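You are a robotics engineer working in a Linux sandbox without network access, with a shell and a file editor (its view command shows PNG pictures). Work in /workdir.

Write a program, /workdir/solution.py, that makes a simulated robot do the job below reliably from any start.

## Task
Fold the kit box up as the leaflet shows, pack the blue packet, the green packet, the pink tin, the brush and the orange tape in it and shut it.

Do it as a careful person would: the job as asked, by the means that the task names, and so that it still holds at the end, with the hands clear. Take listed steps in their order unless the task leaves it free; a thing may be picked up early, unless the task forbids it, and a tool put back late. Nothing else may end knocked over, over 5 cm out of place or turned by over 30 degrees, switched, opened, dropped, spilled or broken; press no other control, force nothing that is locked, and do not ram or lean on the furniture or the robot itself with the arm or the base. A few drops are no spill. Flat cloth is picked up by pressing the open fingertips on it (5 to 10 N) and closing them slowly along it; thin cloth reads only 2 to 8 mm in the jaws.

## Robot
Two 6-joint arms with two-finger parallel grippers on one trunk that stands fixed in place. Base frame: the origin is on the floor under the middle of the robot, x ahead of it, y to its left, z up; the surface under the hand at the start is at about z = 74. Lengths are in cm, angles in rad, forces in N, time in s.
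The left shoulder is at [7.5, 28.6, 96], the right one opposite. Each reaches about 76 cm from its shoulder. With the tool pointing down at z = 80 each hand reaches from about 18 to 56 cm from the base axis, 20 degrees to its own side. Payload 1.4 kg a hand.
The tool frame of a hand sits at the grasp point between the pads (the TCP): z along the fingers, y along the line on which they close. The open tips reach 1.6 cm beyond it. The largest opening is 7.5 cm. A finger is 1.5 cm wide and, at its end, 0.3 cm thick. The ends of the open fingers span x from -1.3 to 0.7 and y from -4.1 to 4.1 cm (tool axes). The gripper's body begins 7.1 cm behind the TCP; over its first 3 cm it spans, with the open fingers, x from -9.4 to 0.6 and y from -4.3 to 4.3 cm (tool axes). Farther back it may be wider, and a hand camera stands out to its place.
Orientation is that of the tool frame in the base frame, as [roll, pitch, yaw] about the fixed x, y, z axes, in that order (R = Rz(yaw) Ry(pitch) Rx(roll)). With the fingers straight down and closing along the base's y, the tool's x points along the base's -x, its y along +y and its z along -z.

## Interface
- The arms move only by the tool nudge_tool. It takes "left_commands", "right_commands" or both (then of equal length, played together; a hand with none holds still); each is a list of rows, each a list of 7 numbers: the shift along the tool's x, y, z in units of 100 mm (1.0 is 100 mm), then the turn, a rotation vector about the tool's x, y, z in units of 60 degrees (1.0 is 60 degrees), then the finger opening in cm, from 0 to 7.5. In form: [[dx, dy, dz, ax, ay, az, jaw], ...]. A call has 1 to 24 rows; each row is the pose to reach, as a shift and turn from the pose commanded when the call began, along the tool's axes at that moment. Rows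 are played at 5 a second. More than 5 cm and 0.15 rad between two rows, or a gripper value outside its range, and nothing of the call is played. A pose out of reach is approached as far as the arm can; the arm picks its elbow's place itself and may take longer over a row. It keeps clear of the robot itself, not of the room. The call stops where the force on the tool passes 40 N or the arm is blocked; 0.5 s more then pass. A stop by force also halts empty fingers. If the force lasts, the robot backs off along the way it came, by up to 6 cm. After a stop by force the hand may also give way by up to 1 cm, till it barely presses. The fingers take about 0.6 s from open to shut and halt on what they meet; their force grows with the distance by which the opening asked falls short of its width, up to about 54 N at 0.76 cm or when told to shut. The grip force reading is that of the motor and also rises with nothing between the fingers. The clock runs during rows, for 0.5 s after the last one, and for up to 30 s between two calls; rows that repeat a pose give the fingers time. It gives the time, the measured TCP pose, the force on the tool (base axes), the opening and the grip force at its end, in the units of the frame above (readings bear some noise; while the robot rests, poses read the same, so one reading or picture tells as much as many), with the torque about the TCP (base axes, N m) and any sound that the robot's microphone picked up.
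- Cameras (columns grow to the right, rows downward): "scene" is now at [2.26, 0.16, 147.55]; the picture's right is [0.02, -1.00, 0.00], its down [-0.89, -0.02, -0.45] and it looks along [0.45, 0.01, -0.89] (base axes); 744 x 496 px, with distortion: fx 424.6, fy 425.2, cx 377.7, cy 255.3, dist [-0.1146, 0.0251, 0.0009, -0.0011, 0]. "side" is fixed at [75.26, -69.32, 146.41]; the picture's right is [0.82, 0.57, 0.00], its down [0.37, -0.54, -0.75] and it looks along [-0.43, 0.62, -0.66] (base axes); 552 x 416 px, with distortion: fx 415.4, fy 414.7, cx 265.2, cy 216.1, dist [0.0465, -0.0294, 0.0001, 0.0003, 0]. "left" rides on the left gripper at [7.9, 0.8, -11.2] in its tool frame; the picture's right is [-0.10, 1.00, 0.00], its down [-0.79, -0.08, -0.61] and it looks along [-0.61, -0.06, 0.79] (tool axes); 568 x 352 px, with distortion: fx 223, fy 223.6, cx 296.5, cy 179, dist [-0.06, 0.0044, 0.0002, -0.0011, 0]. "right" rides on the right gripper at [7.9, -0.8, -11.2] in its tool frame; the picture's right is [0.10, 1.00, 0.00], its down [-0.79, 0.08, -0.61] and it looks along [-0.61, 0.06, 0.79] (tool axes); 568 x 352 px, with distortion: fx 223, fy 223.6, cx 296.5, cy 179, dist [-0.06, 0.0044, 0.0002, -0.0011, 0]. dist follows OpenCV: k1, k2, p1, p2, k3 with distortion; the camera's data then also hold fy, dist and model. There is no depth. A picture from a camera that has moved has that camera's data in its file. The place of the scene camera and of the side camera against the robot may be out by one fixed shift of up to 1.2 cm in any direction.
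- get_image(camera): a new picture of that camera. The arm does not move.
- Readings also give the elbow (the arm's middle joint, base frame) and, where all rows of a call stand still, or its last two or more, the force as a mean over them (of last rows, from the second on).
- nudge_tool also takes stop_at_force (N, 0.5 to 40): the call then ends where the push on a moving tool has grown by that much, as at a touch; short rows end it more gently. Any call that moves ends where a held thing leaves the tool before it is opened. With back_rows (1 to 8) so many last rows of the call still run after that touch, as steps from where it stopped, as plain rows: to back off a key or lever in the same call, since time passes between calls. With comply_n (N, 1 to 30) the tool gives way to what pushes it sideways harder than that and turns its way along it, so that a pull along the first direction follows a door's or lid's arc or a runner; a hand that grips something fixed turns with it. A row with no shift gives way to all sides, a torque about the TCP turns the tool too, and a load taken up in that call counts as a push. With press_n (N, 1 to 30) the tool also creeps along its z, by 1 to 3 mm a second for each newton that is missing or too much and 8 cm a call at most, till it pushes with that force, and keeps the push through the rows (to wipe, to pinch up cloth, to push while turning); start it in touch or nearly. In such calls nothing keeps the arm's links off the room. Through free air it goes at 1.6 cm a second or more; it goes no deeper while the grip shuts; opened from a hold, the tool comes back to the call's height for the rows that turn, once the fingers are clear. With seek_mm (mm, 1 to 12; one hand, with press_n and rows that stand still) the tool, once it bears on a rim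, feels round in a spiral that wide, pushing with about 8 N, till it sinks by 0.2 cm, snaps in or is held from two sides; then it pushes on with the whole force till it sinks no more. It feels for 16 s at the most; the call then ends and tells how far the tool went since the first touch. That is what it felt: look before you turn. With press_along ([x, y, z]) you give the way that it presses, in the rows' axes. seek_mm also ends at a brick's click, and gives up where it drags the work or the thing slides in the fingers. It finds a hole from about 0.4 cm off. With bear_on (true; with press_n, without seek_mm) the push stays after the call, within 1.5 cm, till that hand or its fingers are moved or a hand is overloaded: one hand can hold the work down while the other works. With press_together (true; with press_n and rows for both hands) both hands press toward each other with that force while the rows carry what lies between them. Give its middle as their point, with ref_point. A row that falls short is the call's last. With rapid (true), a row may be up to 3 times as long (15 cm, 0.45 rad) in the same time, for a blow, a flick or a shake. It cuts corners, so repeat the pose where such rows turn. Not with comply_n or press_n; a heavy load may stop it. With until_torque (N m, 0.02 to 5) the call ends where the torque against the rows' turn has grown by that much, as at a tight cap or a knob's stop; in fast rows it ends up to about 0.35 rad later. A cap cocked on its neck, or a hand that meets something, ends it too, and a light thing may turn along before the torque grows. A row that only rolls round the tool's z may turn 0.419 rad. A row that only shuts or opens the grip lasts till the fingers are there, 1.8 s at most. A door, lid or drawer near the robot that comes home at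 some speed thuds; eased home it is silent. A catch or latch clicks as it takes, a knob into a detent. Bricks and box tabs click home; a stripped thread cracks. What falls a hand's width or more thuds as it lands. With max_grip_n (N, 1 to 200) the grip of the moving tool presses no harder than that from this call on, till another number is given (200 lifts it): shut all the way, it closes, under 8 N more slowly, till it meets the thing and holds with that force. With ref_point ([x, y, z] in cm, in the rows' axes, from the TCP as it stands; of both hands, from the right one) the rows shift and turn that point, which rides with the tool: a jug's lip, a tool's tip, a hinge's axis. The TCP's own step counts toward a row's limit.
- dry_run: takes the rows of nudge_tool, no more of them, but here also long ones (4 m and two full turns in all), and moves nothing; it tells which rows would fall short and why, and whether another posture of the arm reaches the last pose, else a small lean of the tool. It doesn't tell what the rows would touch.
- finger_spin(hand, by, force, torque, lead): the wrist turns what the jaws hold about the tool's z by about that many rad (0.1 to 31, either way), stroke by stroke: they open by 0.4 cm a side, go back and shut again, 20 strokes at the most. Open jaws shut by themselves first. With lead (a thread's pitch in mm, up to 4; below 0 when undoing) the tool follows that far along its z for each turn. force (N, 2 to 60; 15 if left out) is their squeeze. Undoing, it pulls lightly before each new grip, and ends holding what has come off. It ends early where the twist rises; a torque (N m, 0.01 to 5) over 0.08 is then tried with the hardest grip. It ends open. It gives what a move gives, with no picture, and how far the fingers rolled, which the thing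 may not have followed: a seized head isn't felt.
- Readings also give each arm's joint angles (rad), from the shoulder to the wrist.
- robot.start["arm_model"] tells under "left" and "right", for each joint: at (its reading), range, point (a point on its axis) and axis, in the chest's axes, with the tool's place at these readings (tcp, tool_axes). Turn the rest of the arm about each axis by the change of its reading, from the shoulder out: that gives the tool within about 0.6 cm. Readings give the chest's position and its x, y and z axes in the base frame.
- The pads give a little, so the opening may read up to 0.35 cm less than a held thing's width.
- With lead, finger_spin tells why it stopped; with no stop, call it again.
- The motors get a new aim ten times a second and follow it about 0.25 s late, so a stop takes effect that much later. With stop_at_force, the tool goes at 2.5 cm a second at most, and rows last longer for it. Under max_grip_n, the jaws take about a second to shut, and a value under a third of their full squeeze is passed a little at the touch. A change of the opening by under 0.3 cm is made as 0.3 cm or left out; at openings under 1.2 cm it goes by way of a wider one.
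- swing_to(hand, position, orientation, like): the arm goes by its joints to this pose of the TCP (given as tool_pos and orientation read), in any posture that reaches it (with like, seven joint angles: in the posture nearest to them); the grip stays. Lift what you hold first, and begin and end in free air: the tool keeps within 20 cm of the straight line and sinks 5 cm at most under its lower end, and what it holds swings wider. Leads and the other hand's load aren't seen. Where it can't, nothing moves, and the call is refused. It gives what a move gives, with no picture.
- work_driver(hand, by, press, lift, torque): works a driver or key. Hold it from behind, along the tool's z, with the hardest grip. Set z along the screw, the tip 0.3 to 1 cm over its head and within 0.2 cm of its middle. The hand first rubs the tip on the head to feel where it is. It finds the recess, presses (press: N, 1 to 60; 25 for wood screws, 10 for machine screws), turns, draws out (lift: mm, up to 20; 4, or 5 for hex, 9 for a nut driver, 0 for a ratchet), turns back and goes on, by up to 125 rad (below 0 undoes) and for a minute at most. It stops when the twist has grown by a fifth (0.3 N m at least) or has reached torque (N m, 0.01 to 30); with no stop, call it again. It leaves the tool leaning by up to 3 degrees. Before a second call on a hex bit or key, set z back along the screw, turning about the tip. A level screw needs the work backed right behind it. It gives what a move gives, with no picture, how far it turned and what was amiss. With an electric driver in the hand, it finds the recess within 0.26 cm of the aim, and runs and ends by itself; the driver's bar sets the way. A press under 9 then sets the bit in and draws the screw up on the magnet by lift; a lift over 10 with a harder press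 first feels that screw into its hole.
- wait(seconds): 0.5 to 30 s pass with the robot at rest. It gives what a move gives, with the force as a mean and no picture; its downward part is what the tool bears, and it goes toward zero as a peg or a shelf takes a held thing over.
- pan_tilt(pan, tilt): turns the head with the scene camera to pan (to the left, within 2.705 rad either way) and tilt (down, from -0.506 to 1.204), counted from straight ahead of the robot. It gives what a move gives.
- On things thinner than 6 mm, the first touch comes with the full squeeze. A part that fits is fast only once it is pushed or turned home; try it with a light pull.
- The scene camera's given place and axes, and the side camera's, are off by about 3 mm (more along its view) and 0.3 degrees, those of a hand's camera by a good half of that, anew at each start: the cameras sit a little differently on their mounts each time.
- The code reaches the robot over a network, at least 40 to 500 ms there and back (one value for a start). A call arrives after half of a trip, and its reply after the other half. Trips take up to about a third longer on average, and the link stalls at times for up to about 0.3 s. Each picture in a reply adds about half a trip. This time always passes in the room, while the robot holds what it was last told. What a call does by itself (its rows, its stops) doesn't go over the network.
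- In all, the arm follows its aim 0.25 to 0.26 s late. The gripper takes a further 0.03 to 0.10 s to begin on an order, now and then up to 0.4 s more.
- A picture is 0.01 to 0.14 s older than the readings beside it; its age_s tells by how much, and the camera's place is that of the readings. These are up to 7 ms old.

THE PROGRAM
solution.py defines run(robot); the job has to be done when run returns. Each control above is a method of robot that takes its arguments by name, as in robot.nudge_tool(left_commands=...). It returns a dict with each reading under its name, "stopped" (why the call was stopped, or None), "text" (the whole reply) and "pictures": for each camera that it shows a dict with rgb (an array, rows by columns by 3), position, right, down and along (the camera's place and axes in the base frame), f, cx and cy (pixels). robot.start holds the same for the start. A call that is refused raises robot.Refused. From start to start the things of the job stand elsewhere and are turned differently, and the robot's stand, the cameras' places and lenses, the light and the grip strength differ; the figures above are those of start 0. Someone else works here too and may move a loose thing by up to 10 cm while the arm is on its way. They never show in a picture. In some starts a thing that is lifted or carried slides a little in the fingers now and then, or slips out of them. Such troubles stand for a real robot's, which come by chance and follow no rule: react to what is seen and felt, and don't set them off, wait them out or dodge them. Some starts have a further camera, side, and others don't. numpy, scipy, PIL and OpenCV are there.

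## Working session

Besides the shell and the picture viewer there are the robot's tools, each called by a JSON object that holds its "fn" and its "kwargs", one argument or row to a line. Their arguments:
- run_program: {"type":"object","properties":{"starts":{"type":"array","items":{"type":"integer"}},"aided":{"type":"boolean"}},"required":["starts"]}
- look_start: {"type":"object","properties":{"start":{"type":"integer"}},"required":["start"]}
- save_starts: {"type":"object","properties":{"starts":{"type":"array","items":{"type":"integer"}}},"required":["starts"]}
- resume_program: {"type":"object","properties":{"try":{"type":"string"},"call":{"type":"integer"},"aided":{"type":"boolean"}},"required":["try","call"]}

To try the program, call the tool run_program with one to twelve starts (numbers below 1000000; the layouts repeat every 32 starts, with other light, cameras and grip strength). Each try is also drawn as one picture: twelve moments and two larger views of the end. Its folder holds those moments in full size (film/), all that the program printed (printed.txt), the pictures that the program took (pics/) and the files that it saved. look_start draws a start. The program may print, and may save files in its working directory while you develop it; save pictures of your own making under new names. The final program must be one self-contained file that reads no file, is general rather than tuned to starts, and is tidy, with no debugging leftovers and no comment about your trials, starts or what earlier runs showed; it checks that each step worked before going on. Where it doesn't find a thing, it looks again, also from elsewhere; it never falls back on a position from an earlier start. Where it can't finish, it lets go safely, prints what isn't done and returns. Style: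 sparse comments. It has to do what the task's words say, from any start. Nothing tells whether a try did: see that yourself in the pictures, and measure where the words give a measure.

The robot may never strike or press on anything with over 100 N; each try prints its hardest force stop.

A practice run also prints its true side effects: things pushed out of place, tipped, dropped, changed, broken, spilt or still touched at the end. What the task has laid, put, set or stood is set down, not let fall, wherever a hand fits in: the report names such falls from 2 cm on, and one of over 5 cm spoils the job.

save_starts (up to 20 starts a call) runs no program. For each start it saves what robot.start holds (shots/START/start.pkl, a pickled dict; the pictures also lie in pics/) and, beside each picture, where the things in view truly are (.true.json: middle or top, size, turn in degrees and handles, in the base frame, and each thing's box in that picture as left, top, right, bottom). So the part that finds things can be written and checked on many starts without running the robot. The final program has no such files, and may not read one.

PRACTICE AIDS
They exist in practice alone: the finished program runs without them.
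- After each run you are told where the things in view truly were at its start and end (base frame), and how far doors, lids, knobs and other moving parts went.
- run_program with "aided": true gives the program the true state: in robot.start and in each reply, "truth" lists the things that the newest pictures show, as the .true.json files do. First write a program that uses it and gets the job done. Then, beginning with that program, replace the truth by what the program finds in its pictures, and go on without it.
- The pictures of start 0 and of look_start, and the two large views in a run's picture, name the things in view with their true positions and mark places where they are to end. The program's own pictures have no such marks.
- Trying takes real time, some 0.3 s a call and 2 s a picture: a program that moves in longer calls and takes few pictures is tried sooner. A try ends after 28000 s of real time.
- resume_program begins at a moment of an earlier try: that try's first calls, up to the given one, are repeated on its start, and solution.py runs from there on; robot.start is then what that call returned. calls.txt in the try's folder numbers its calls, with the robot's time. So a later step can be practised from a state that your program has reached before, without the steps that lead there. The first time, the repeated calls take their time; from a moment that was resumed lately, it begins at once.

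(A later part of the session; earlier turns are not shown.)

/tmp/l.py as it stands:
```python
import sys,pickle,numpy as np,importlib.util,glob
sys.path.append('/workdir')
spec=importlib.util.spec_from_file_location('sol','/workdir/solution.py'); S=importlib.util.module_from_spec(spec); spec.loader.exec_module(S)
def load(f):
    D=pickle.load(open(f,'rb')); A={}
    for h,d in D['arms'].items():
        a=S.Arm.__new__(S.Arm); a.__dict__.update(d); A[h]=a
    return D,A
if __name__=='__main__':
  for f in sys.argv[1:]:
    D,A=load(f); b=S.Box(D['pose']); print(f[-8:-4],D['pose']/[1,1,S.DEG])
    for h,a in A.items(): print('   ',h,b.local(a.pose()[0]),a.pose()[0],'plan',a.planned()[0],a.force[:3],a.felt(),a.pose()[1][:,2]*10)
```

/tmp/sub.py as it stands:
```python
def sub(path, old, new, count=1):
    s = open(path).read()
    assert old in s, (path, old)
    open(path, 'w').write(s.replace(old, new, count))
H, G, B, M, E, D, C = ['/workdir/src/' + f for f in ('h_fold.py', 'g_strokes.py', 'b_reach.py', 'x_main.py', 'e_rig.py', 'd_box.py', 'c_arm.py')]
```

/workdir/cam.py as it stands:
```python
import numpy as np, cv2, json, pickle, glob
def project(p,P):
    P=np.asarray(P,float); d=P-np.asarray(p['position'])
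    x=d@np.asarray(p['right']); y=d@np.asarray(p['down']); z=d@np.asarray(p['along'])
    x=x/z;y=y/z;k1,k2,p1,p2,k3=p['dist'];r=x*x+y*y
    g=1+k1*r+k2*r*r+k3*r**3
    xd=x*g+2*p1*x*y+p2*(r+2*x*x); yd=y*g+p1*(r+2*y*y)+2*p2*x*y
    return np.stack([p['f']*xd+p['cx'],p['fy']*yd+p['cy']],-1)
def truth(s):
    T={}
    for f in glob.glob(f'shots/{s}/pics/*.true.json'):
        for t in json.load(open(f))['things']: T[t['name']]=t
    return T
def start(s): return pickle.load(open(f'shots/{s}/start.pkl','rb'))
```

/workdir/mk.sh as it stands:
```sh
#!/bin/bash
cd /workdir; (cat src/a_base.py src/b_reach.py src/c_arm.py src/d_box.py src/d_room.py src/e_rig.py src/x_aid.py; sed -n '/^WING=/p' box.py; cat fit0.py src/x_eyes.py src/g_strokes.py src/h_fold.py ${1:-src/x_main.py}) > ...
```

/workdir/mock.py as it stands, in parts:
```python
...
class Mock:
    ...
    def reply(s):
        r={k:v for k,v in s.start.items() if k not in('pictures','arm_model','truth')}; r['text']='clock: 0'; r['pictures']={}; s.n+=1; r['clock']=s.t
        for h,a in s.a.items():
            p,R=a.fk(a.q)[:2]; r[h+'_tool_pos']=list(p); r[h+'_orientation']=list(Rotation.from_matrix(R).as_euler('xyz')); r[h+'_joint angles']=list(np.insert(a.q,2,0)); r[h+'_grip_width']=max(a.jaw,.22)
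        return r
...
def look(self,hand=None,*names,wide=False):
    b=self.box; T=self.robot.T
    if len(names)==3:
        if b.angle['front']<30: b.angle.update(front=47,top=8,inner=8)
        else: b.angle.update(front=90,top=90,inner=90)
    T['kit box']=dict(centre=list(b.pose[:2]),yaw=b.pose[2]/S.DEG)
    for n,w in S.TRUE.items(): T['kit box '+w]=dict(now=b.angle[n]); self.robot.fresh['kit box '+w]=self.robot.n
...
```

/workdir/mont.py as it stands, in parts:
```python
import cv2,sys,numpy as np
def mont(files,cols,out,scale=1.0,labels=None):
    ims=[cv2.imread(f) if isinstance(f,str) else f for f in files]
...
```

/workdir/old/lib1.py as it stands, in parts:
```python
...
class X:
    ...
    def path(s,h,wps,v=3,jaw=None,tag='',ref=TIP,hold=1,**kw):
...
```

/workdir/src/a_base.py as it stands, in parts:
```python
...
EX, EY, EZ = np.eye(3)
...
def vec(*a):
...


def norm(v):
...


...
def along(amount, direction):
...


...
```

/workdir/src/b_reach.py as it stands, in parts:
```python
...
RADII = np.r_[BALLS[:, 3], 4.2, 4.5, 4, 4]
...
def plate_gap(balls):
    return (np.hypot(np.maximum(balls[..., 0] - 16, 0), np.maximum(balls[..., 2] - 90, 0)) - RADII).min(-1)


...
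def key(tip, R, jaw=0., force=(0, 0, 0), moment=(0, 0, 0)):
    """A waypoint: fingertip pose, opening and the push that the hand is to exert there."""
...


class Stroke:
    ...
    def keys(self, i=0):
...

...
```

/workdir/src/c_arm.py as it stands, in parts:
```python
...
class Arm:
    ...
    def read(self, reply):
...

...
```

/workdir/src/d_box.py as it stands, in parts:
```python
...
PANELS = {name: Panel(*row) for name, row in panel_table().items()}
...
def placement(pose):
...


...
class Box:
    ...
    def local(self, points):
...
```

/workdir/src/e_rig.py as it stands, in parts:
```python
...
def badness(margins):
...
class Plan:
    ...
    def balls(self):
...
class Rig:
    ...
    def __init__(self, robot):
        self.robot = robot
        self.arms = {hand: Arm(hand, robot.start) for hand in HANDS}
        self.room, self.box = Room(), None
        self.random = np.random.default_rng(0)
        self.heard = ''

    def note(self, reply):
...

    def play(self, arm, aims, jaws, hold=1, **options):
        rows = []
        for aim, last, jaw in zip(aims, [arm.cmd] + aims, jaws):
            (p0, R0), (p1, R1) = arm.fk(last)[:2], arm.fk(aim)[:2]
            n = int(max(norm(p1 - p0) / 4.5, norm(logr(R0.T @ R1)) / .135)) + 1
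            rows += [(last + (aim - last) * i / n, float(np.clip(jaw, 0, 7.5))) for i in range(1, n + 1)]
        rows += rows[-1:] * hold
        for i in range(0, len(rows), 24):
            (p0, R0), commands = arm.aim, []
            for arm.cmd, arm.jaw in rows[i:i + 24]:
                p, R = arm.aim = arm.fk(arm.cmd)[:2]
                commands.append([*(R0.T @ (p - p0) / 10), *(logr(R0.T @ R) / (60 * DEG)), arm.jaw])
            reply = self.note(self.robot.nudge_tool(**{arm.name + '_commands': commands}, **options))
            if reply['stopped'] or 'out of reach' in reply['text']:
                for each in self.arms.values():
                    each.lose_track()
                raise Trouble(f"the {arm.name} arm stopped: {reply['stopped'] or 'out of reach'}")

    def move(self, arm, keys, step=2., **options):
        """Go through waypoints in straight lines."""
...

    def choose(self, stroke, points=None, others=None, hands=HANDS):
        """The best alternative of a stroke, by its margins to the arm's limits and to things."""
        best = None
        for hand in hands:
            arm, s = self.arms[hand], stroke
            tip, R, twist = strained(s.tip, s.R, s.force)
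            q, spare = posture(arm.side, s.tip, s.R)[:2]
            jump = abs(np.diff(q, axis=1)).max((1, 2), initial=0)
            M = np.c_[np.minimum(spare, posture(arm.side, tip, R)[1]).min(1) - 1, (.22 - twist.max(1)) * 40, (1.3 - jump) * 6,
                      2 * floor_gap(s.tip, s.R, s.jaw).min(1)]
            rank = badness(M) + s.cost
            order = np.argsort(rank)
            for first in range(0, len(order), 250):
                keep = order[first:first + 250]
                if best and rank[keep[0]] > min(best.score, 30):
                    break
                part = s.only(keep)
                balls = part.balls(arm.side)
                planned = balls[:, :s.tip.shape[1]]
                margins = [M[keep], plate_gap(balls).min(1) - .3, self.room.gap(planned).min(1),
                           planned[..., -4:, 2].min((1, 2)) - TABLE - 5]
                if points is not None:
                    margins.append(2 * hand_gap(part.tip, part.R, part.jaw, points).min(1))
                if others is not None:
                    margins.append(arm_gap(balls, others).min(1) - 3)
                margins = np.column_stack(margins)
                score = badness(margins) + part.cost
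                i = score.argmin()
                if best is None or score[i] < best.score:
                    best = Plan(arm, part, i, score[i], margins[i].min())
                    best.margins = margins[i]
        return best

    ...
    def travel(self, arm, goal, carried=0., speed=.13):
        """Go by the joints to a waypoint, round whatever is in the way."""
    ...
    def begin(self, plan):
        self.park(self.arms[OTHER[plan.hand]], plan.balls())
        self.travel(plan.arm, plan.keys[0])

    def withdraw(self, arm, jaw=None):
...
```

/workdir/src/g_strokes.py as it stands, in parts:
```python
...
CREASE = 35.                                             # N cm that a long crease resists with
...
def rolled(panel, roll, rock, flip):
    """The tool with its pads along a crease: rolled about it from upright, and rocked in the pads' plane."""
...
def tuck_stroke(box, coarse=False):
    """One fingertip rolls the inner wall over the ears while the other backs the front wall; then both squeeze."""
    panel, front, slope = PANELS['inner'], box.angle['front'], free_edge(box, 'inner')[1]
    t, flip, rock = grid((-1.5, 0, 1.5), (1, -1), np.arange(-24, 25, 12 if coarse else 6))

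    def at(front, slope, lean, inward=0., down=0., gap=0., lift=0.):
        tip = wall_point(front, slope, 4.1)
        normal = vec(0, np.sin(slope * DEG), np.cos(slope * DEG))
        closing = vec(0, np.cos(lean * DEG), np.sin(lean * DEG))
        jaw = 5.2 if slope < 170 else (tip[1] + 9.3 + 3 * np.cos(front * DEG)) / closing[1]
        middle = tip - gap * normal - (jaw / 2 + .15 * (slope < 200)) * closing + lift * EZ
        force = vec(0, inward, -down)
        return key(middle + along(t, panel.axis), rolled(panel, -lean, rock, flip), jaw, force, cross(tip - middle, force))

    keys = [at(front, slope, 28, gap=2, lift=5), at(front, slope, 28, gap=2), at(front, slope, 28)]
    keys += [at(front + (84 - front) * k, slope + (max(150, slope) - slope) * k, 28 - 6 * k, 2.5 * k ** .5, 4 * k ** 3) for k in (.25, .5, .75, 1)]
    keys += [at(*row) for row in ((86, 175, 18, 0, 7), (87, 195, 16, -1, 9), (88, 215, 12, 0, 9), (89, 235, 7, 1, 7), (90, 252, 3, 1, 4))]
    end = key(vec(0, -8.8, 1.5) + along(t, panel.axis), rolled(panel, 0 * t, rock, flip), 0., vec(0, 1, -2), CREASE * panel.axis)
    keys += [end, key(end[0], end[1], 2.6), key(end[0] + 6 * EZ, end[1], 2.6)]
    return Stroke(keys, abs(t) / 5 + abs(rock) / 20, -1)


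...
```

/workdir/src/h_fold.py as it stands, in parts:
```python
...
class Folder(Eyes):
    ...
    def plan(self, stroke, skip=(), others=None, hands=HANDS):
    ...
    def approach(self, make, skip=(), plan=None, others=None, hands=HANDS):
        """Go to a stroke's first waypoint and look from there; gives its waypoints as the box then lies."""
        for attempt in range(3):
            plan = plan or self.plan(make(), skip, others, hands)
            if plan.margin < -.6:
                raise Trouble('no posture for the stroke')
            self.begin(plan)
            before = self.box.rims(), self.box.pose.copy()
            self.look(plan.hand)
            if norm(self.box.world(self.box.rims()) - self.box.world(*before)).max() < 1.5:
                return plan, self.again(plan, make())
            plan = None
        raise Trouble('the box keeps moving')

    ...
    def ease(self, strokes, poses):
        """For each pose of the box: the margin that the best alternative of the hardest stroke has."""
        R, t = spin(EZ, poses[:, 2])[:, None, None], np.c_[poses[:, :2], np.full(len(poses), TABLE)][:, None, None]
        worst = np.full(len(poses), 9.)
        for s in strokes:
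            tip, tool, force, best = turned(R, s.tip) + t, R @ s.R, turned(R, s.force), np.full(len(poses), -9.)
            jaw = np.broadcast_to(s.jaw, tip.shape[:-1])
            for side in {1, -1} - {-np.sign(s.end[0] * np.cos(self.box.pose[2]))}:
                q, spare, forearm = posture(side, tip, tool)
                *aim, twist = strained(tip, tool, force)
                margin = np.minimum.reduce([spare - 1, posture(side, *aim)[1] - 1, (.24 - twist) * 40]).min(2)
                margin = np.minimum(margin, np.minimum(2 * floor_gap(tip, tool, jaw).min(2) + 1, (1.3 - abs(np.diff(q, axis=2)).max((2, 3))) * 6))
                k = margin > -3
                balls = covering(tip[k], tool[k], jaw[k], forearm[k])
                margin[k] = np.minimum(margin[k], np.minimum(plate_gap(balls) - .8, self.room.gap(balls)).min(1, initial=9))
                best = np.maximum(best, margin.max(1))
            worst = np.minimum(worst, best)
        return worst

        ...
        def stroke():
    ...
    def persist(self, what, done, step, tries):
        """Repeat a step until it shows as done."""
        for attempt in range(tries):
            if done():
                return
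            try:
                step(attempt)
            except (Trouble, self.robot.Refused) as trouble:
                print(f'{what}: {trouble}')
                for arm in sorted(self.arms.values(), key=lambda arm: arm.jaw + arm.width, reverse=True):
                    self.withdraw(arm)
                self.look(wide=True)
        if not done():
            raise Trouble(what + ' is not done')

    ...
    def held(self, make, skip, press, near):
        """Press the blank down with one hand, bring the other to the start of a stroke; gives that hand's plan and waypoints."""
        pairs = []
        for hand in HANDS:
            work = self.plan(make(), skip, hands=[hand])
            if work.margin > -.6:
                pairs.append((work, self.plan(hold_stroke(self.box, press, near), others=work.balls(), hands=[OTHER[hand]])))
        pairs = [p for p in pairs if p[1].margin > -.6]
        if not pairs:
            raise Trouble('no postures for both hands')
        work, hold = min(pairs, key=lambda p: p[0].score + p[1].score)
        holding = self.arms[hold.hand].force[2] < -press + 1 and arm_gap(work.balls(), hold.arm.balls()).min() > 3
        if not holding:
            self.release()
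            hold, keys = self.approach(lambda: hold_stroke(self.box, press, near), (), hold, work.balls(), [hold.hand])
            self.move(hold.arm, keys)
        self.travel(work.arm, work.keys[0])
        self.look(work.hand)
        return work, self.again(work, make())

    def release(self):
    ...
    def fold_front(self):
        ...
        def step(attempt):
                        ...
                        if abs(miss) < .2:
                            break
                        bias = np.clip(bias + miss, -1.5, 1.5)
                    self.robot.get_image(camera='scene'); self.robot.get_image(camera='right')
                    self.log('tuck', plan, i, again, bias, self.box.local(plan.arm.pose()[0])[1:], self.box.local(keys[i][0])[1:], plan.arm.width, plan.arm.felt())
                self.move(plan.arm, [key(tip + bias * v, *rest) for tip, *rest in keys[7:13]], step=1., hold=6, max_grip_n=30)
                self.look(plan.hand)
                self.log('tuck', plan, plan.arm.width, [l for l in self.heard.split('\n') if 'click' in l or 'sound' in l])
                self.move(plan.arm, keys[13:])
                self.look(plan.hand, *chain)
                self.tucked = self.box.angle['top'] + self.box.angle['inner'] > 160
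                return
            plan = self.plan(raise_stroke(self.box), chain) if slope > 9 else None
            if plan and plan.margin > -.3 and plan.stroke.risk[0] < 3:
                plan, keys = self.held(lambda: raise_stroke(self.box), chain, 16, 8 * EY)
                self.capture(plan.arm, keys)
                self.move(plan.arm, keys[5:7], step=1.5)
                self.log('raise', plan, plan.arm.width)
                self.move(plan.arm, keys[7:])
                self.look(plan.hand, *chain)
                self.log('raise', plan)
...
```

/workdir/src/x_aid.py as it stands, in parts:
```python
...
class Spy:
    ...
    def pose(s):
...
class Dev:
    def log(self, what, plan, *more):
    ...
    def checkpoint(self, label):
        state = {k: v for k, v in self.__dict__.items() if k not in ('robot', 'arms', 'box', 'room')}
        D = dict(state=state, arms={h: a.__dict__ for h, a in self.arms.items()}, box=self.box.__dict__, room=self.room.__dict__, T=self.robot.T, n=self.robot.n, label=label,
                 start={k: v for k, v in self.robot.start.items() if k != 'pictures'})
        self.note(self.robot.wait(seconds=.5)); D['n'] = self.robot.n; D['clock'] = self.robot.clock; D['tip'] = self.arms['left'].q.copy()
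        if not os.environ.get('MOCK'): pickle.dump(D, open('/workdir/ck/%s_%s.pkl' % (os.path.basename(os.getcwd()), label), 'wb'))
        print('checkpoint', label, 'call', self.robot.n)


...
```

{"fn": "resume_program", "kwargs": {
  "try": "042_start27",
  "call": 284,
  "aided": true
}}

```text
start 27: the program crashed; ended at 748 s after 177 calls; force stops 0; side effects: none; picture: runs/045_start27/film.png
truly, at the start (base frame, cm): kit box middle [44.3, -5.6, 74.1], turned 5.0 degrees; blue packet middle [36.0, -42.2, 74.9], turned -77.0 degrees; kit box inside top [44.3, -5.4, 74.3], turned 5.0 degrees; green packet middle [52.5, -47.4, 74.9], turned 61.0 degrees; pink tin middle [57.8, -34.0, 74.8], turned 19.0 degrees; brush middle [42.0, 37.0, 74.9], turned -46.0 degrees; orange tape middle [62.8, 32.6, 74.9], turned -150.0 degrees; kit box lid flap middle [41.6, 28.0, 74.1], turned to 0.0 degrees (shut 90.0, open 0.0); kit box left lid wing middle [30.8, 16.7, 74.1], turned to 0.0 degrees (shut 90.0, open 0.0); kit box lid middle [42.5, 17.3, 74.1], turned to 0.0 degrees (shut 90.0, open 0.0); kit box left front ear middle [32.6, -18.3, 74.1], turned to -0.0 degrees (shut 90.0, open 0.0); kit box inner wall middle [45.7, -23.0, 74.1], turned to -0.0 degrees (shut 90.0, open 0.0); kit box right lid wing middle [54.1, 18.6, 74.1], turned to 0.0 degrees (shut 90.0, open 0.0); kit box wall top middle [45.4, -20.1, 74.1], turned to -0.0 degrees (shut 90.0, open 0.0); kit box left back ear middle [30.7, 5.1, 74.1], turned to 0.0 degrees (shut 90.0, open 0.0)
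truly, at the end (base frame, cm): kit box middle [41.3, -2.1, 74.2], turned 19.0 degrees; blue packet middle [36.0, -42.2, 74.9], turned -77.0 degrees; kit box inside top [41.2, -1.9, 74.3], turned 19.0 degrees; green packet middle [52.5, -47.4, 74.9], turned 61.0 degrees; pink tin middle [57.8, -34.0, 74.8], turned 19.0 degrees; brush middle [42.0, 37.0, 74.9], turned -46.0 degrees; orange tape middle [62.8, 32.6, 74.9], turned -150.0 degrees; kit box left back ear middle [26.4, 4.6, 76.6], turned to -32.8 degrees (shut 90.0, open 0.0); kit box lid middle [33.8, 19.6, 74.1], turned to 0.0 degrees (shut 90.0, open 0.0); kit box left side middle [31.6, -5.5, 76.7], turned to 86.5 degrees (shut 90.0, open 0.0); kit box right lid wing middle [44.7, 23.7, 74.2], turned to 0.5 degrees (shut 90.0, open 0.0); kit box left lid wing middle [22.6, 16.0, 74.2], turned to 0.0 degrees (shut 90.0, open 0.0); kit box lid flap middle [30.2, 29.7, 74.2], turned to 0.1 degrees (shut 90.0, open 0.0); kit box back wall middle [37.4, 9.0, 74.2], turned to -0.0 degrees (shut 90.0, open 0.0); kit box right back ear middle [45.2, 9.0, 76.7], turned to 82.9 degrees (shut 90.0, open 0.0); kit box left front ear middle [34.0, -16.7, 76.6], turned to -28.6 degrees (shut 90.0, open 0.0)
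truly, parts that move: kit box lid flap turns from 90 (shut) to 0 (open) degrees: 0 at the start, 0 to 0.1 on the way, 0.1 at the end; kit box left lid wing turns from 90 (shut) to 0 (open) degrees: 0 at the start, 0 to 0 on the way, 0 at the end; kit box lid turns from 90 (shut) to 0 (open) degrees: 0 at the start, -0.2 to 0.1 on the way, 0 at the end; kit box left front ear turns from 90 (shut) to 0 (open) degrees: -0 at the start, -56.8 to -0 on the way, -28.6 at the end; kit box inner wall turns from 90 (shut) to 0 (open) degrees: -0 at the start, -1.3 to 20.9 on the way, 4.1 at the end; kit box right lid wing turns from 90 (shut) to 0 (open) degrees: 0 at the start, 0 to 0.5 on the way, 0.5 at the end; kit box wall top turns from 90 (shut) to 0 (open) degrees: -0 at the start, -0 to 27.8 on the way, 9.9 at the end; kit box left back ear turns from 90 (shut) to 0 (open) degrees: 0 at the start, -65.8 to 0 on the way, -32.8 at the end
by 0.6 cm and 0.0 rad)
    417 right hand out of reach, approached as far as the arm can: row 1 (row 1: the arm would meet the robot's body; short by 0.4 cm and 0.0 rad)
    418 right hand out of reach, approached as far as the arm can: row 1 (row 1: the arm would meet the robot's body; short by 0.3 cm and 0.0 rad)
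    434 right hand out of reach, approached as far as the arm can: row 3 (row 3: the arm would meet the robot's body; short by 1.1 cm and 0.0 rad)
folding the back ear-: the right arm stopped: out of reach
    435 right hand out of reach, approached as far as the arm can: row 1 (row 1: the arm would meet the robot's body; short by 0.7 cm and 0.017 rad)
    436 right hand out of reach, approached as far as the arm can: row 1 (row 1: the arm would meet the robot's body; short by 0.4 cm and 0.0 rad)
    437 right hand out of reach, approached as far as the arm can: row 1 (row 1: the arm would meet the robot's body; short by 0.3 cm and 0.0 rad)
    453 right hand out of reach, approached as far as the arm can: row 3 (row 3: the arm would meet the robot's body; short by 1.2 cm and 0.0 rad)
folding the back ear-: the right arm stopped: out of reach
    454 right hand out of reach, approached as far as the arm can: row 1 (row 1: the arm would meet the robot's body; short by 0.6 cm and 0.0 rad)
    455 right hand out of reach, approached as far as the arm can: row 1 (row 1: the arm would meet the robot's body; short by 0.4 cm and 0.0 rad)
    456 right hand out of reach, approached as far as the arm can: row 1 (row 1: the arm would meet the robot's body; short by 0.4 cm and 0.0 rad)
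Traceback (most recent call last):
  File "solution.py", line 1268, in run
    t = time.process_time(); f(); job.checkpoint(n); print('cpu %.0f' % (time.process_time() - t))
                             ~^^
  File "solution.py", line 1262, in ears
    for n in EARS: job.fold_ear(n)
                   ~~~~~~~~~~~~^^^
  File "solution.py", line 1203, in fold_ear
    self.persist('folding the ' + name, lambda: self.box.angle[name] > 75, step, 6)
    ~~~~~~~~~~~~^^^^^^^^^^^^^^^^^^^^^^^^^^^^^^^^^^^^^^^^^^^^^^^^^^^^^^^^^^^^^^^^^^^
  File "solution.py", line 1150, in persist
    raise Trouble(what + ' is not done')
<run_path>.Trouble: folding the back ear- is not done
```

```bash
cd /workdir; cat > /tmp/p.py <<'E'
from sys import path; path.append('/tmp')
from sub import *
sub(B,"balls[..., 0] - 16, 0), np.maximum(balls[..., 2] - 90, 0)) - RADII).min(-1)","balls[..., 0] - 16, 0), np.maximum(balls[..., 2] - 90, 0)) - RADII).min(-1) - 1")
sub(E,"plate_gap(balls).min(1) - .3,","2 * plate_gap(balls).min(1) - .4,")
sub(H,"np.minimum(plate_gap(balls) - .8,","np.minimum(2 * plate_gap(balls) - .8,")
sub(E,"def play(self, arm, aims, jaws, hold=1, **options):","def play(self, arm, aims, jaws, hold=1, **options):")
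sub(E,"""            if reply['stopped'] or 'out of reach' in reply['text']:
""","""            if reply['stopped'] or 'out of reach' in reply['text'] and not arm.lost:
""")
sub(E,"""        self.heard = ''
""","""        self.heard, self.last, self.failures = '', None, []
""")
sub(E,"""            rank = badness(M) + s.cost
""","""            cost = s.cost + self.shunned(hand, s)
            rank = badness(M) + cost
""")
sub(E,"score = badness(margins) + part.cost","score = badness(margins) + cost[keep]")
sub(E,"""    def choose(self, stroke""","""    def shunned(self, hand, stroke):
        \"\"\"What it costs each alternative to resemble one that has failed.\"\"\"
        return sum(4 * np.exp(-norm(stroke.tip[:, 0] - f.keys[0][0]) / 4 - norm(norm(stroke.R[:, 0] - f.keys[0][1])) / .4)
                   for f in self.failures if f.hand == hand)

    def choose(self, stroke""")
sub(E,"""        self.travel(plan.arm, plan.keys[0])
""","""        self.last = plan
        self.travel(plan.arm, plan.keys[0])
""")
sub(H,"""        self.travel(work.arm, work.keys[0])
""","""        self.last = work
        self.travel(work.arm, work.keys[0])
""")
sub(H,"""        for attempt in range(tries):
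            if done():""","""        self.failures = []
        for attempt in range(tries):
            if done():""")
sub(H,"""                print(f'{what}: {trouble}')
""","""                print(f'{what}: {trouble}')
                self.failures += [self.last] * bool(self.last)
""")
sub('/workdir/src/x_aid.py',"if k not in ('robot', 'arms', 'box', 'room')","if k not in ('robot', 'arms', 'box', 'room', 'last', 'failures')")
E
python3 /tmp/p.py; ./mk.sh; python3 mock.py 27 2>&1 | grep -v "flat r" | tail -32 | cut -c1-160
```

```text
68 154s roll l m0.1 side+ [145.] 0.22 | [40.3 -2.6  5. ] s+=75 s-=79
checkpoint sides call 69
cpu 3
73 170s   hold l m1.1 [-2.3 -8.3 -4.8] | [40.3 -2.6  5. ] s+=75 s-=79
75 173s   flat l m1.1 2 [12.4  6.5  5.3] [12.2  7.   4.3] 0.22 [-0.3  0.7  0.8] | [40.3 -2.6  5. ] s+=75 s-=79
76 175s   flat l m1.1 3 [9.7 7.  5. ] [10.5  7.   4.5] 0.22 [-0.4  0.4  1.5] | [40.3 -2.6  5. ] s+=75 s-=79
77 176s   flat l m1.1 4 [6.7 7.3 4. ] [8.8 7.  4.2] 0.22 [-0.3  0.4  1.4] | [40.3 -2.6  5. ] s+=75 s-=79
78 177s   flat l m1.1 5 [4. 8. 2.] [7.6 7.  3.4] 0.22 [-0.3  0.4  1.4] | [40.3 -2.6  5. ] s+=75 s-=79
79 179s   flat l m1.1 6 [ 0.7 10.2 -1.7] [7.1 7.  2.7] 0.22 [-0.2  0.1  1. ] | [40.3 -2.6  5. ] s+=75 s-=79
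80 180s   flat l m1.1 7 [-1.5 12.2 -4.9] [6.6 7.  1.9] 0.22 [0.  0.  2.4] | [40.3 -2.6  5. ] s+=75 s-=79
81 181s   flat l m1.1 8 [-1.1 12.3 -5.8] [6.3 7.  0.9] 0.22 [-0.1  0.1  2.6] | [40.3 -2.6  5. ] s+=75 s-=79
82 184s flatten l m1.1 side+ | [40.3 -2.6  5. ] s+=90 s-=79
88 206s   hold r m3.9 [ 3.3 20.1 -4.5] | [40.3 -2.6  5. ] s+=90 s-=79
97 220s flatten r m3.9 side- | [40.3 -2.6  5. ] s+=90 s-=90
106 241s pinch r m1.9 inner 0.22 0.22 | [40.3 -2.6  5. ] inn=10 s+=90 s-=90
checkpoint flat call 107
cpu 2
111 251s slide r m6.6 [40.3 -2.6  0.1] [38.3 -2.6 -0.1] | [38.3 -2.6 -3. ] inn=10 s+=90 s-=90
120 282s ear l m1.3 back ear+ [162.] 0.22 | [38.3 -2.6 -3. ] inn=10 s+=90 be+=84 s-=90
130 312s ear l m1.4 back ear- [162.] 0.22 | [38.3 -2.6 -3. ] inn=10 s+=90 be+=84 s-=90 be-=84
140 345s ear r m3.5 front ear+ [162.] 0.22 | [38.3 -2.6 -3. ] inn=10 s+=90 fe+=84 be+=84 s-=90 be-=84
150 376s ear r m1.9 front ear- [162.] 0.22 | [38.3 -2.6 -3. ] inn=10 s+=90 fe+=84 be+=84 s-=90 fe-=84 be-=84
checkpoint ears call 152
cpu 4
161 400s raise r m2.2 0.22 | [38.3 -2.6 -3. ] inn~10 s+~90 fe+~84 be+~84 s-~90 fe-~84 be-~84
162 403s raise r m2.2 | [38.3 -2.6 -3. ] fro=47 top=8 inn=8 s+=90 fe+=84 be+=84 s-=90 fe-=84 be-=84
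170 412s tuck r m5.1 5 2 -0.8 [-9.8  7.3] [-10.4   7.9] 5.2 [-0.7 -1.4  2.6] | [38.3 -2.6 -3. ] fro~47 top~8 inn~8 s+~90 fe+~84 be+~84 s-~90 fe-~84 be-~84
174 415s tuck r m5.1 6 1 -0.49 [-8.4  5.7] [-8.4  6.9] 5.2 [-0.8 -1.3  2.9] | [38.3 -2.6 -3. ] fro~47 top~8 inn~8 s+~90 fe+~84 be+~84 s-~90 fe-~84 be-~84
175 419s tuck r m5.1 0.22 [] | [38.3 -2.6 -3. ] fro=47 top=8 inn=8 s+=90 fe+=84 be+=84 s-=90 fe-=84 be-=84
checkpoint front call 178
cpu 1
calls 178 time 423
```

{"fn": "resume_program", "kwargs": {
  "try": "042_start27",
  "call": 284,
  "aided": true
}}

```text
start 27: the program crashed; ended at 846 s after 230 calls; force stops 0; side effects: wj kit lid is still touched; picture: runs/046_start27/film.png
truly, at the start (base frame, cm): kit box middle [44.3, -5.6, 74.1], turned 5.0 degrees; blue packet middle [36.0, -42.2, 74.9], turned -77.0 degrees; kit box inside top [44.3, -5.4, 74.3], turned 5.0 degrees; green packet middle [52.5, -47.4, 74.9], turned 61.0 degrees; pink tin middle [57.8, -34.0, 74.8], turned 19.0 degrees; brush middle [42.0, 37.0, 74.9], turned -46.0 degrees; orange tape middle [62.8, 32.6, 74.9], turned -150.0 degrees; kit box lid flap middle [41.6, 28.0, 74.1], turned to 0.0 degrees (shut 90.0, open 0.0); kit box left lid wing middle [30.8, 16.7, 74.1], turned to 0.0 degrees (shut 90.0, open 0.0); kit box lid middle [42.5, 17.3, 74.1], turned to 0.0 degrees (shut 90.0, open 0.0); kit box left front ear middle [32.6, -18.3, 74.1], turned to -0.0 degrees (shut 90.0, open 0.0); kit box inner wall middle [45.7, -23.0, 74.1], turned to -0.0 degrees (shut 90.0, open 0.0); kit box right lid wing middle [54.1, 18.6, 74.1], turned to 0.0 degrees (shut 90.0, open 0.0); kit box wall top middle [45.4, -20.1, 74.1], turned to -0.0 degrees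 (shut 90.0, open 0.0); kit box left back ear middle [30.7, 5.1, 74.1], turned to 0.0 degrees (shut 90.0, open 0.0)
truly, at the end (base frame, cm): kit box middle [36.8, -7.4, 74.2], turned 13.0 degrees; blue packet middle [36.0, -42.2, 74.9], turned -77.0 degrees; kit box inside top [36.8, -7.2, 74.3], turned 13.0 degrees; green packet middle [52.5, -47.4, 74.9], turned 61.0 degrees; pink tin middle [57.8, -34.0, 74.8], turned 19.0 degrees; brush middle [42.0, 37.0, 74.9], turned -46.0 degrees; orange tape middle [62.8, 32.6, 74.9], turned -150.0 degrees; kit box lid middle [31.5, 14.9, 74.1], turned to 0.1 degrees (shut 90.0, open 0.0); kit box back wall middle [34.1, 4.1, 74.1], turned to -0.1 degrees (shut 90.0, open 0.0); kit box inner wall middle [40.1, -21.0, 79.4], turned to 25.2 degrees (shut 90.0, open 0.0); kit box wall top middle [40.0, -20.9, 76.6], turned to 41.7 degrees (shut 90.0, open 0.0); kit box left back ear middle [27.5, -0.2, 76.8], turned to 83.6 degrees (shut 90.0, open 0.0); kit box front wall middle [39.5, -18.5, 75.2], turned to 24.7 degrees (shut 90.0, open 0.0); kit box right back ear middle [42.0, 3.4, 76.9], turned to 80.6 degrees (shut 90.0, open 0.0); kit box left lid wing middle [20.1, 12.6, 74.1], turned to 0.0 degrees (shut 90.0, open 0.0); kit box right lid wing middle [42.8, 18.0, 74.2], turned to 0.3 degrees (shut 90.0, open 0.0)
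truly, parts that move: kit box lid flap turns from 90 (shut) to 0 (open) degrees: 0 at the start, 0 to 0 on the way, 0 at the end; kit box left lid wing turns from 90 (shut) to 0 (open) degrees: 0 at the start, 0 to 0 on the way, 0 at the end; kit box lid turns from 90 (shut) to 0 (open) degrees: 0 at the start, 0 to 4.7 on the way, 0.1 at the end; kit box left front ear turns from 90 (shut) to 0 (open) degrees: -0 at the start, -29 to 160.8 on the way, 86.5 at the end; kit box inner wall turns from 90 (shut) to 0 (open) degrees: -0 at the start, -0.1 to 65.5 on the way, 25.2 at the end; kit box right lid wing turns from 90 (shut) to 0 (open) degrees: 0 at the start, 0 to 0.4 on the way, 0.3 at the end; kit box wall top turns from 90 (shut) to 0 (open) degrees: -0 at the start, -0 to 94.9 on the way, 41.7 at the end; kit box left back ear turns from 90 (shut) to 0 (open) degrees: 0 at the start, -32.9 to 160.8 on the way, 83.6 at the end
-29 be-=84
402 682s ear r m2.7 front ear+ [162.] 0.22 | [37.1 -4.1  0. ] top=10 inn=4 s+=91 fe+=81 be+=81 s-~88 fe-~-29 be-=84
412 699s slide r m5.2 [37.1 -4.1  0. ] [37.1 -7.1  0.3] | [36.9 -7.5 13. ] top=10 inn=4 s+=91 fe+=81 be+~81 s-=87 fe-=-29 be-=84
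427 731s ear r m2.6 front ear- [162.] 0.22 | [36.9 -7.6 13. ] top=10 inn=4 s+~91 fe+~81 be+=81 s-=86 fe-=84 be-=84
checkpoint ears call 429
cpu 7
rolling the front wall over: the panel is not between the fingers
461 786s raise r m2.6 0.22 | [36.8 -7.4 13. ] fro=88 top=26 inn=12 s+~91 fe+=89 be+=81 s-~91 fe-=89 be-=84
464 789s raise r m2.6 | [36.8 -7.4 13. ] fro=42 top=15 inn=7 s+~91 fe+=81 be+=81 s-~91 fe-=89 be-=84
473 798s tuck r m5.1 5 1 -0.37 [-10.6   7.8] [-10.5   7.9] 5.18 [-0.1  1.3 -2. ] | [36.8 -7.4 13. ] fro=81 top=22 inn=11 s+~91 fe+=88 be+=81 s-~91 fe-=89 be-=84
476 800s tuck r m5.1 6 0 -0.37 [-8.4  6.7] [-8.4  6.9] 5.18 [-0.1  0.8 -2.8] | [36.8 -7.4 13. ] fro=91 top=34 inn=17 s+~91 fe+=93 be+=81 s-~91 fe-=91 be-=84
479 804s tuck r m5.1 1.98 [] | [36.8 -7.4 13. ] fro=89 top=95 inn=66 s+~91 fe+=90 be+=81 s-~91 fe-=90 be-=84
492 816s tuck r m5.1 5 2 -0.77 [-9.   6.6] [-9.4  7. ] 5.26 [ 0.6 -0.6  2.1] | [36.8 -7.4 13. ] fro=50 top=53 inn=34 s+~91 fe+=87 be+=81 s-~91 fe-=87 be-=84
497 819s tuck r m5.1 6 2 -0.04 [-8.5  6.1] [-8.4  6.9] 5.26 [-0.3  1.1 -0. ] | [36.8 -7.4 13. ] fro=50 top=59 inn=34 s+~91 fe+=87 be+=81 s-~91 fe-=87 be-=84
500 823s tuck r m5.1 0.32 [] | [36.8 -7.4 13. ] top=70 inn=34 s+~91 fe+=81 be+=81 s-~91 fe-=84 be-=84
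511 842s raise r m3.2 0.22 | [36.8 -7.4 13. ] fro=60 top=48 inn=21 s+~91 fe+=85 be+=81 s-~91 fe-=86 be-=84
514 846s raise r m3.2 | [36.8 -7.4 13. ] fro=25 top=42 inn=25 s+~91 fe+=85 be+=81 s-~91 fe-=86 be-=84
Traceback (most recent call last):
  File "solution.py", line 1278, in run
    t = time.process_time(); f(); job.checkpoint(n); print('cpu %.0f' % (time.process_time() - t))
                             ~^^
  File "solution.py", line 1256, in fold_front
    self.persist('rolling the front wall over', lambda: self.tucked, step, 5)
    ~~~~~~~~~~~~^^^^^^^^^^^^^^^^^^^^^^^^^^^^^^^^^^^^^^^^^^^^^^^^^^^^^^^^^^^^^
  File "solution.py", line 1159, in persist
    raise Trouble(what + ' is not done')
<run_path>.Trouble: rolling the front wall over is not done
```

```bash
cd /workdir; ls runs/046_start27/pics | grep png | tail -28 | tr '\n' ' '; python3 /tmp/l.py runs/046_start27/look04{79,82}.pkl; grep -v "^ " runs/046_start27/printed.txt | head -14 | cut -c1-170
```

```text
497_scene.png 498_right.png 505_scene.png 506_right.png 508_scene.png 509_right.png 514_scene.png 515_right.png 517_scene.png 518_right.png 520_scene.png 521_right.png 523_scene.png 524_right.png 526_scene.png 527_right.png 533_scene.png 534_right.png 538_scene.png 539_right.png 541_scene.png 542_right.png 544_scene.png 545_right.png 547_scene.png 548_right.png 555_scene.png 556_right.png 0479 [36.8 -7.4 13. ]
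    left [-0.7 18.   0.3] [32.1 10.  74.3] plan [33.   9.2 74.3] [  0.   0. -16.] [  0.4  -1.9 -20.6] [ 0.2 -2.2 -9.8]
    right [-0.3 -7.9  1.7] [ 38.3 -15.2  75.7] plan [ 38.9 -16.3  75.5] [-0.2  1.  -2. ] [ 1.2 -2.6 -2. ] [ -0.2   0.5 -10. ]
0482 [36.8 -7.3 13. ]
    left [-0.7 17.9  0.3] [32.1 10.  74.3] plan [33.   9.2 74.3] [  0.   0. -16.] [  0.4  -1.9 -20.6] [ 0.2 -2.2 -9.8]
    right [-0.2 -7.9  7.2] [ 38.4 -15.1  81.2] plan [ 38.8 -16.   81.5] [0. 0. 0.] [ 0.7 -1.6  0.9] [ -0.1   0.2 -10. ]
resumed /workdir/ck/042_start27_flat.pkl
292 461s slide r m6.0 [36.  -3.1  0.2] [40.  -9.1  0.2] | [39.8 -9.1 11. ] top=10 inn=4 s+=90 fe+=-33 be+~-36 s-=88 fe-=-29 be-=-33
308 492s ear l m0.1 back ear+ [130.] 0.22 | [39.5 -9.  12. ] top=10 inn=4 s+=91 fe+=-33 be+=65 s-=88 fe-=-29 be-~-33
319 513s slide r m5.9 [39.5 -9.   0.2] [37.5 -3.   0.1] | [37.5 -3.2  4. ] top=10 inn=4 s+=91 fe+~-33 be+=65 s-=87 fe-=-29 be-=-33
333 542s ear l m3.3 back ear+ [162.] 0.25 | [37.6 -3.2  4. ] top=10 inn=4 s+=91 fe+=-33 be+=81 s-=87 fe-=-29 be-~-33
344 564s slide r m5.0 [37.6 -3.2  0.1] [41.6 -9.2  0.3] | [40.9 -9.8 18. ] top~10 inn~4 s+=91 fe+~-33 be+=81 s-=87 fe-=-29 be-=-33
359 595s ear l m2.0 back ear- [100.] 0.22 | [40.9 -9.8 18. ] top=10 inn=4 s+=91 fe+=-33 be+=81 s-=90 fe-~-29 be-=49
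375 628s ear l m1.9 back ear- [162.] 0.22 | [41.  -9.7 17. ] top=10 inn=4 s+=91 fe+=-32 be+=81 s-=90 fe-=-29 be-=84
385 646s slide r m5.0 [41.  -9.7  0.3] [37.  -3.7  0. ] | [37.4 -4.   2. ] top~10 inn~4 s+=91 fe+~-32 be+=81 s-=88 fe-=-29 be-=84
402 682s ear r m2.7 front ear+ [162.] 0.22 | [37.1 -4.1  0. ] top=10 inn=4 s+=91 fe+=81 be+=81 s-~88 fe-~-29 be-=84
412 699s slide r m5.2 [37.1 -4.1  0. ] [37.1 -7.1  0.3] | [36.9 -7.5 13. ] top=10 inn=4 s+=91 fe+=81 be+~81 s-=87 fe-=-29 be-=84
427 731s ear r m2.6 front ear- [162.] 0.22 | [36.9 -7.6 13. ] top=10 inn=4 s+~91 fe+~81 be+=81 s-=86 fe-=84 be-=84
checkpoint ears call 429
cpu 7
```

```bash
cd /workdir; P=runs/046_start27/pics; python3 mont.py v/a.png 2 1.1 $P/518_right.png $P/521_right.png $P/524_right.png $P/527_right.png
```

```text
(no output)
```

View /workdir/v/a.png

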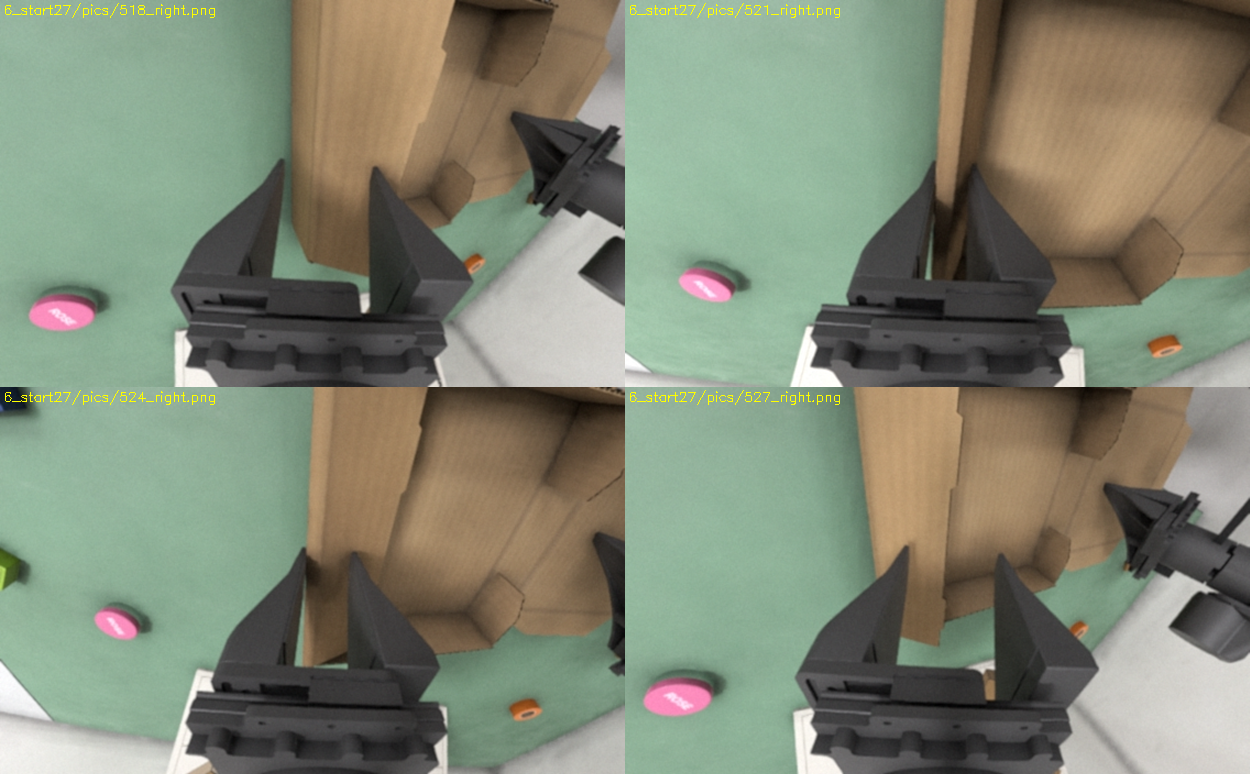

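```bash
cd /workdir; cat > /tmp/p.py <<'E'
from sys import path; path.append('/tmp')
from sub import *
s=open(H).read()
a=s.index("                self.look(plan.hand)\n                self.log('tuck', plan, plan.arm.width"); b=s.index("                self.move(plan.arm, keys[13:])")
s=s[:a]+"""                tip, R, *rest = keys[12]
                tip, axis = plan.arm.pose()[0], placement(self.box.pose)[0] @ PANELS['inner'].axis
                for moment, down in ((0, 0), (-70, 0), (0, 0), (-70, -4), (70, 6), (0, 0)):
                    self.move(plan.arm, [key(tip, R, 0, -down * EZ, moment * axis)], hold=3, max_grip_n=200)
                    self.look(plan.hand)
                    self.log('tuck', plan, moment, down, plan.arm.width, self.box.local(plan.arm.pose()[0])[1:])
"""+s[b:]
s=s.replace("step, 5)\n        self.release()","step, 3)\n        self.release()")
s=s.replace("if slope > 9 else None","if slope > 9 else None")
open(H,'w').write(s)
sub(G,"end = key(vec(0, -8.8, 1.5) + along(t, panel.axis), rolled(panel, 0 * t, rock, flip), 0., vec(0, 1, -2), CREASE * panel.axis)","end = key(vec(0, -8.8, 1.4) + along(t, panel.axis), rolled(panel, 0 * t, rock, flip), 0.)")
E
python3 /tmp/p.py; ./mk.sh; python3 mock.py 27 2>&1 | tail -4 | cut -c1-160
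```

```text
181 429s tuck r m5.1 0 0 0.22 [-9.3  0.6] | [38.3 -2.6 -3. ] fro=47 top=8 inn=8 s+=90 fe+=84 be+=84 s-=90 fe-=84 be-=84
checkpoint front call 184
cpu 1
calls 184 time 433
```

{"fn": "resume_program", "kwargs": {
  "try": "046_start27",
  "call": 429,
  "aided": true
}}

```text
start 27: the program ran to its end; ended at 822 s after 71 calls; force stops 0; side effects: none; picture: runs/047_start27/film.png
truly, at the start (base frame, cm): kit box middle [44.3, -5.6, 74.1], turned 5.0 degrees; blue packet middle [36.0, -42.2, 74.9], turned -77.0 degrees; kit box inside top [44.3, -5.4, 74.3], turned 5.0 degrees; green packet middle [52.5, -47.4, 74.9], turned 61.0 degrees; pink tin middle [57.8, -34.0, 74.8], turned 19.0 degrees; brush middle [42.0, 37.0, 74.9], turned -46.0 degrees; orange tape middle [62.8, 32.6, 74.9], turned -150.0 degrees; kit box lid flap middle [41.6, 28.0, 74.1], turned to 0.0 degrees (shut 90.0, open 0.0); kit box left lid wing middle [30.8, 16.7, 74.1], turned to 0.0 degrees (shut 90.0, open 0.0); kit box lid middle [42.5, 17.3, 74.1], turned to 0.0 degrees (shut 90.0, open 0.0); kit box left front ear middle [32.6, -18.3, 74.1], turned to -0.0 degrees (shut 90.0, open 0.0); kit box inner wall middle [45.7, -23.0, 74.1], turned to -0.0 degrees (shut 90.0, open 0.0); kit box right lid wing middle [54.1, 18.6, 74.1], turned to 0.0 degrees (shut 90.0, open 0.0); kit box wall top middle [45.4, -20.1, 74.1], turned to -0.0 degrees (shut 90.0, open 0.0); kit box left back ear middle [30.7, 5.1, 74.1], turned to 0.0 degrees (shut 90.0, open 0.0)
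truly, at the end (base frame, cm): kit box middle [36.8, -7.3, 74.2], turned 14.0 degrees; blue packet middle [36.0, -42.2, 74.9], turned -77.0 degrees; kit box inside top [36.7, -7.2, 74.3], turned 14.0 degrees; green packet middle [52.5, -47.4, 74.9], turned 61.0 degrees; pink tin middle [57.8, -34.0, 74.8], turned 19.0 degrees; brush middle [42.0, 37.0, 74.9], turned -46.0 degrees; orange tape middle [62.8, 32.6, 74.9], turned -150.0 degrees; kit box wall top middle [38.8, -15.9, 79.4], turned to 69.6 degrees (shut 90.0, open 0.0); kit box inner wall middle [38.7, -15.5, 77.0], turned to 108.6 degrees (shut 90.0, open 0.0); kit box front wall middle [38.9, -16.2, 76.7], turned to 89.8 degrees (shut 90.0, open 0.0); kit box left front ear middle [31.8, -17.6, 76.7], turned to 89.6 degrees (shut 90.0, open 0.0); kit box right front ear middle [45.8, -14.2, 76.7], turned to 89.6 degrees (shut 90.0, open 0.0); kit box lid middle [31.4, 15.0, 74.1], turned to 0.0 degrees (shut 90.0, open 0.0); kit box back wall middle [34.0, 4.1, 74.2], turned to -0.0 degrees (shut 90.0, open 0.0); kit box right back ear middle [41.7, 3.4, 76.7], turned to 80.6 degrees (shut 90.0, open 0.0); kit box left back ear middle [27.5, -0.2, 76.7], turned to 83.7 degrees (shut 90.0, open 0.0)
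truly, parts that move: kit box lid flap turns from 90 (shut) to 0 (open) degrees: 0 at the start, 0 to 0 on the way, 0 at the end; kit box left lid wing turns from 90 (shut) to 0 (open) degrees: 0 at the start, 0 to 0 on the way, 0 at the end; kit box lid turns from 90 (shut) to 0 (open) degrees: 0 at the start, 0 to 1 on the way, 0 at the end; kit box left front ear turns from 90 (shut) to 0 (open) degrees: -0 at the start, -29 to 160.8 on the way, 89.6 at the end; kit box inner wall turns from 90 (shut) to 0 (open) degrees: -0 at the start, -0.1 to 110.2 on the way, 108.6 at the end; kit box right lid wing turns from 90 (shut) to 0 (open) degrees: 0 at the start, 0 to 0.4 on the way, 0.4 at the end; kit box wall top turns from 90 (shut) to 0 (open) degrees: -0 at the start, -0 to 95.7 on the way, 69.6 at the end; kit box left back ear turns from 90 (shut) to 0 (open) degrees: 0 at the start, -32.9 to 160.8 on the way, 83.7 at the end
resumed /workdir/ck/046_start27_ears.pkl
rolling the front wall over: the panel is not between the fingers
461 786s raise r m2.6 0.22 | [36.7 -7.2 14. ] fro=90 top=24 inn=12 s+~91 fe+=90 be+=81 s-~91 fe-=90 be-=84
464 789s raise r m2.6 | [36.7 -7.2 14. ] fro=43 top=14 inn=7 s+~91 fe+=81 be+=81 s-~91 fe-=90 be-=84
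473 798s tuck r m5.1 5 1 -0.37 [-10.6   7.7] [-10.5   7.9] 5.18 [-0.1  1.1 -1.2] | [36.7 -7.2 14. ] fro=84 top=21 inn=10 s+~91 fe+=88 be+=81 s-~91 fe-=89 be-=84
476 800s tuck r m5.1 6 0 -0.37 [-8.6  6.7] [-8.4  6.9] 5.18 [-0.2  1.3 -3.3] | [36.7 -7.2 14. ] fro=91 top=33 inn=17 s+~91 fe+=92 be+=81 s-~91 fe-=91 be-=84
480 806s tuck r m5.1 0 0 1.94 [-7.9  2.3] | [36.7 -7.2 14. ] fro=89 top=94 inn=67 bac=2 s+~91 fe+=90 be+=81 s-~91 fe-=90 be-=84
483 807s tuck r m5.1 -70 0 1.94 [-7.8  2.3] | [36.7 -7.2 14. ] fro=89 top=92 inn=70 bac=2 s+~91 fe+=90 be+=81 s-~91 fe-=90 be-=84
486 809s tuck r m5.1 0 0 1.87 [-7.9  2.4] | [36.7 -7.2 14. ] fro=89 top=90 inn=72 bac=2 s+~91 fe+=90 be+=81 s-~91 fe-=90 be-=84
489 811s tuck r m5.1 -70 -4 1.69 [-7.9  2.7] | [36.7 -7.2 14. ] fro=89 top=83 inn=83 bac=3 s+~91 fe+=90 be+=81 s-~91 fe-=90 be-=84
492 813s tuck r m5.1 70 6 1.66 [-8.  2.] | [36.7 -7.2 14. ] fro=90 top=78 inn=88 s+~91 fe+=90 be+=81 s-~91 fe-=90 be-=84
495 815s tuck r m5.1 0 0 0.86 [-8.4  2.2] | [36.7 -7.2 14. ] fro=90 top=70 inn=110 s+~91 fe+=90 be+=81 s-~91 fe-=90 be-=84
checkpoint front call 500
cpu 3
```

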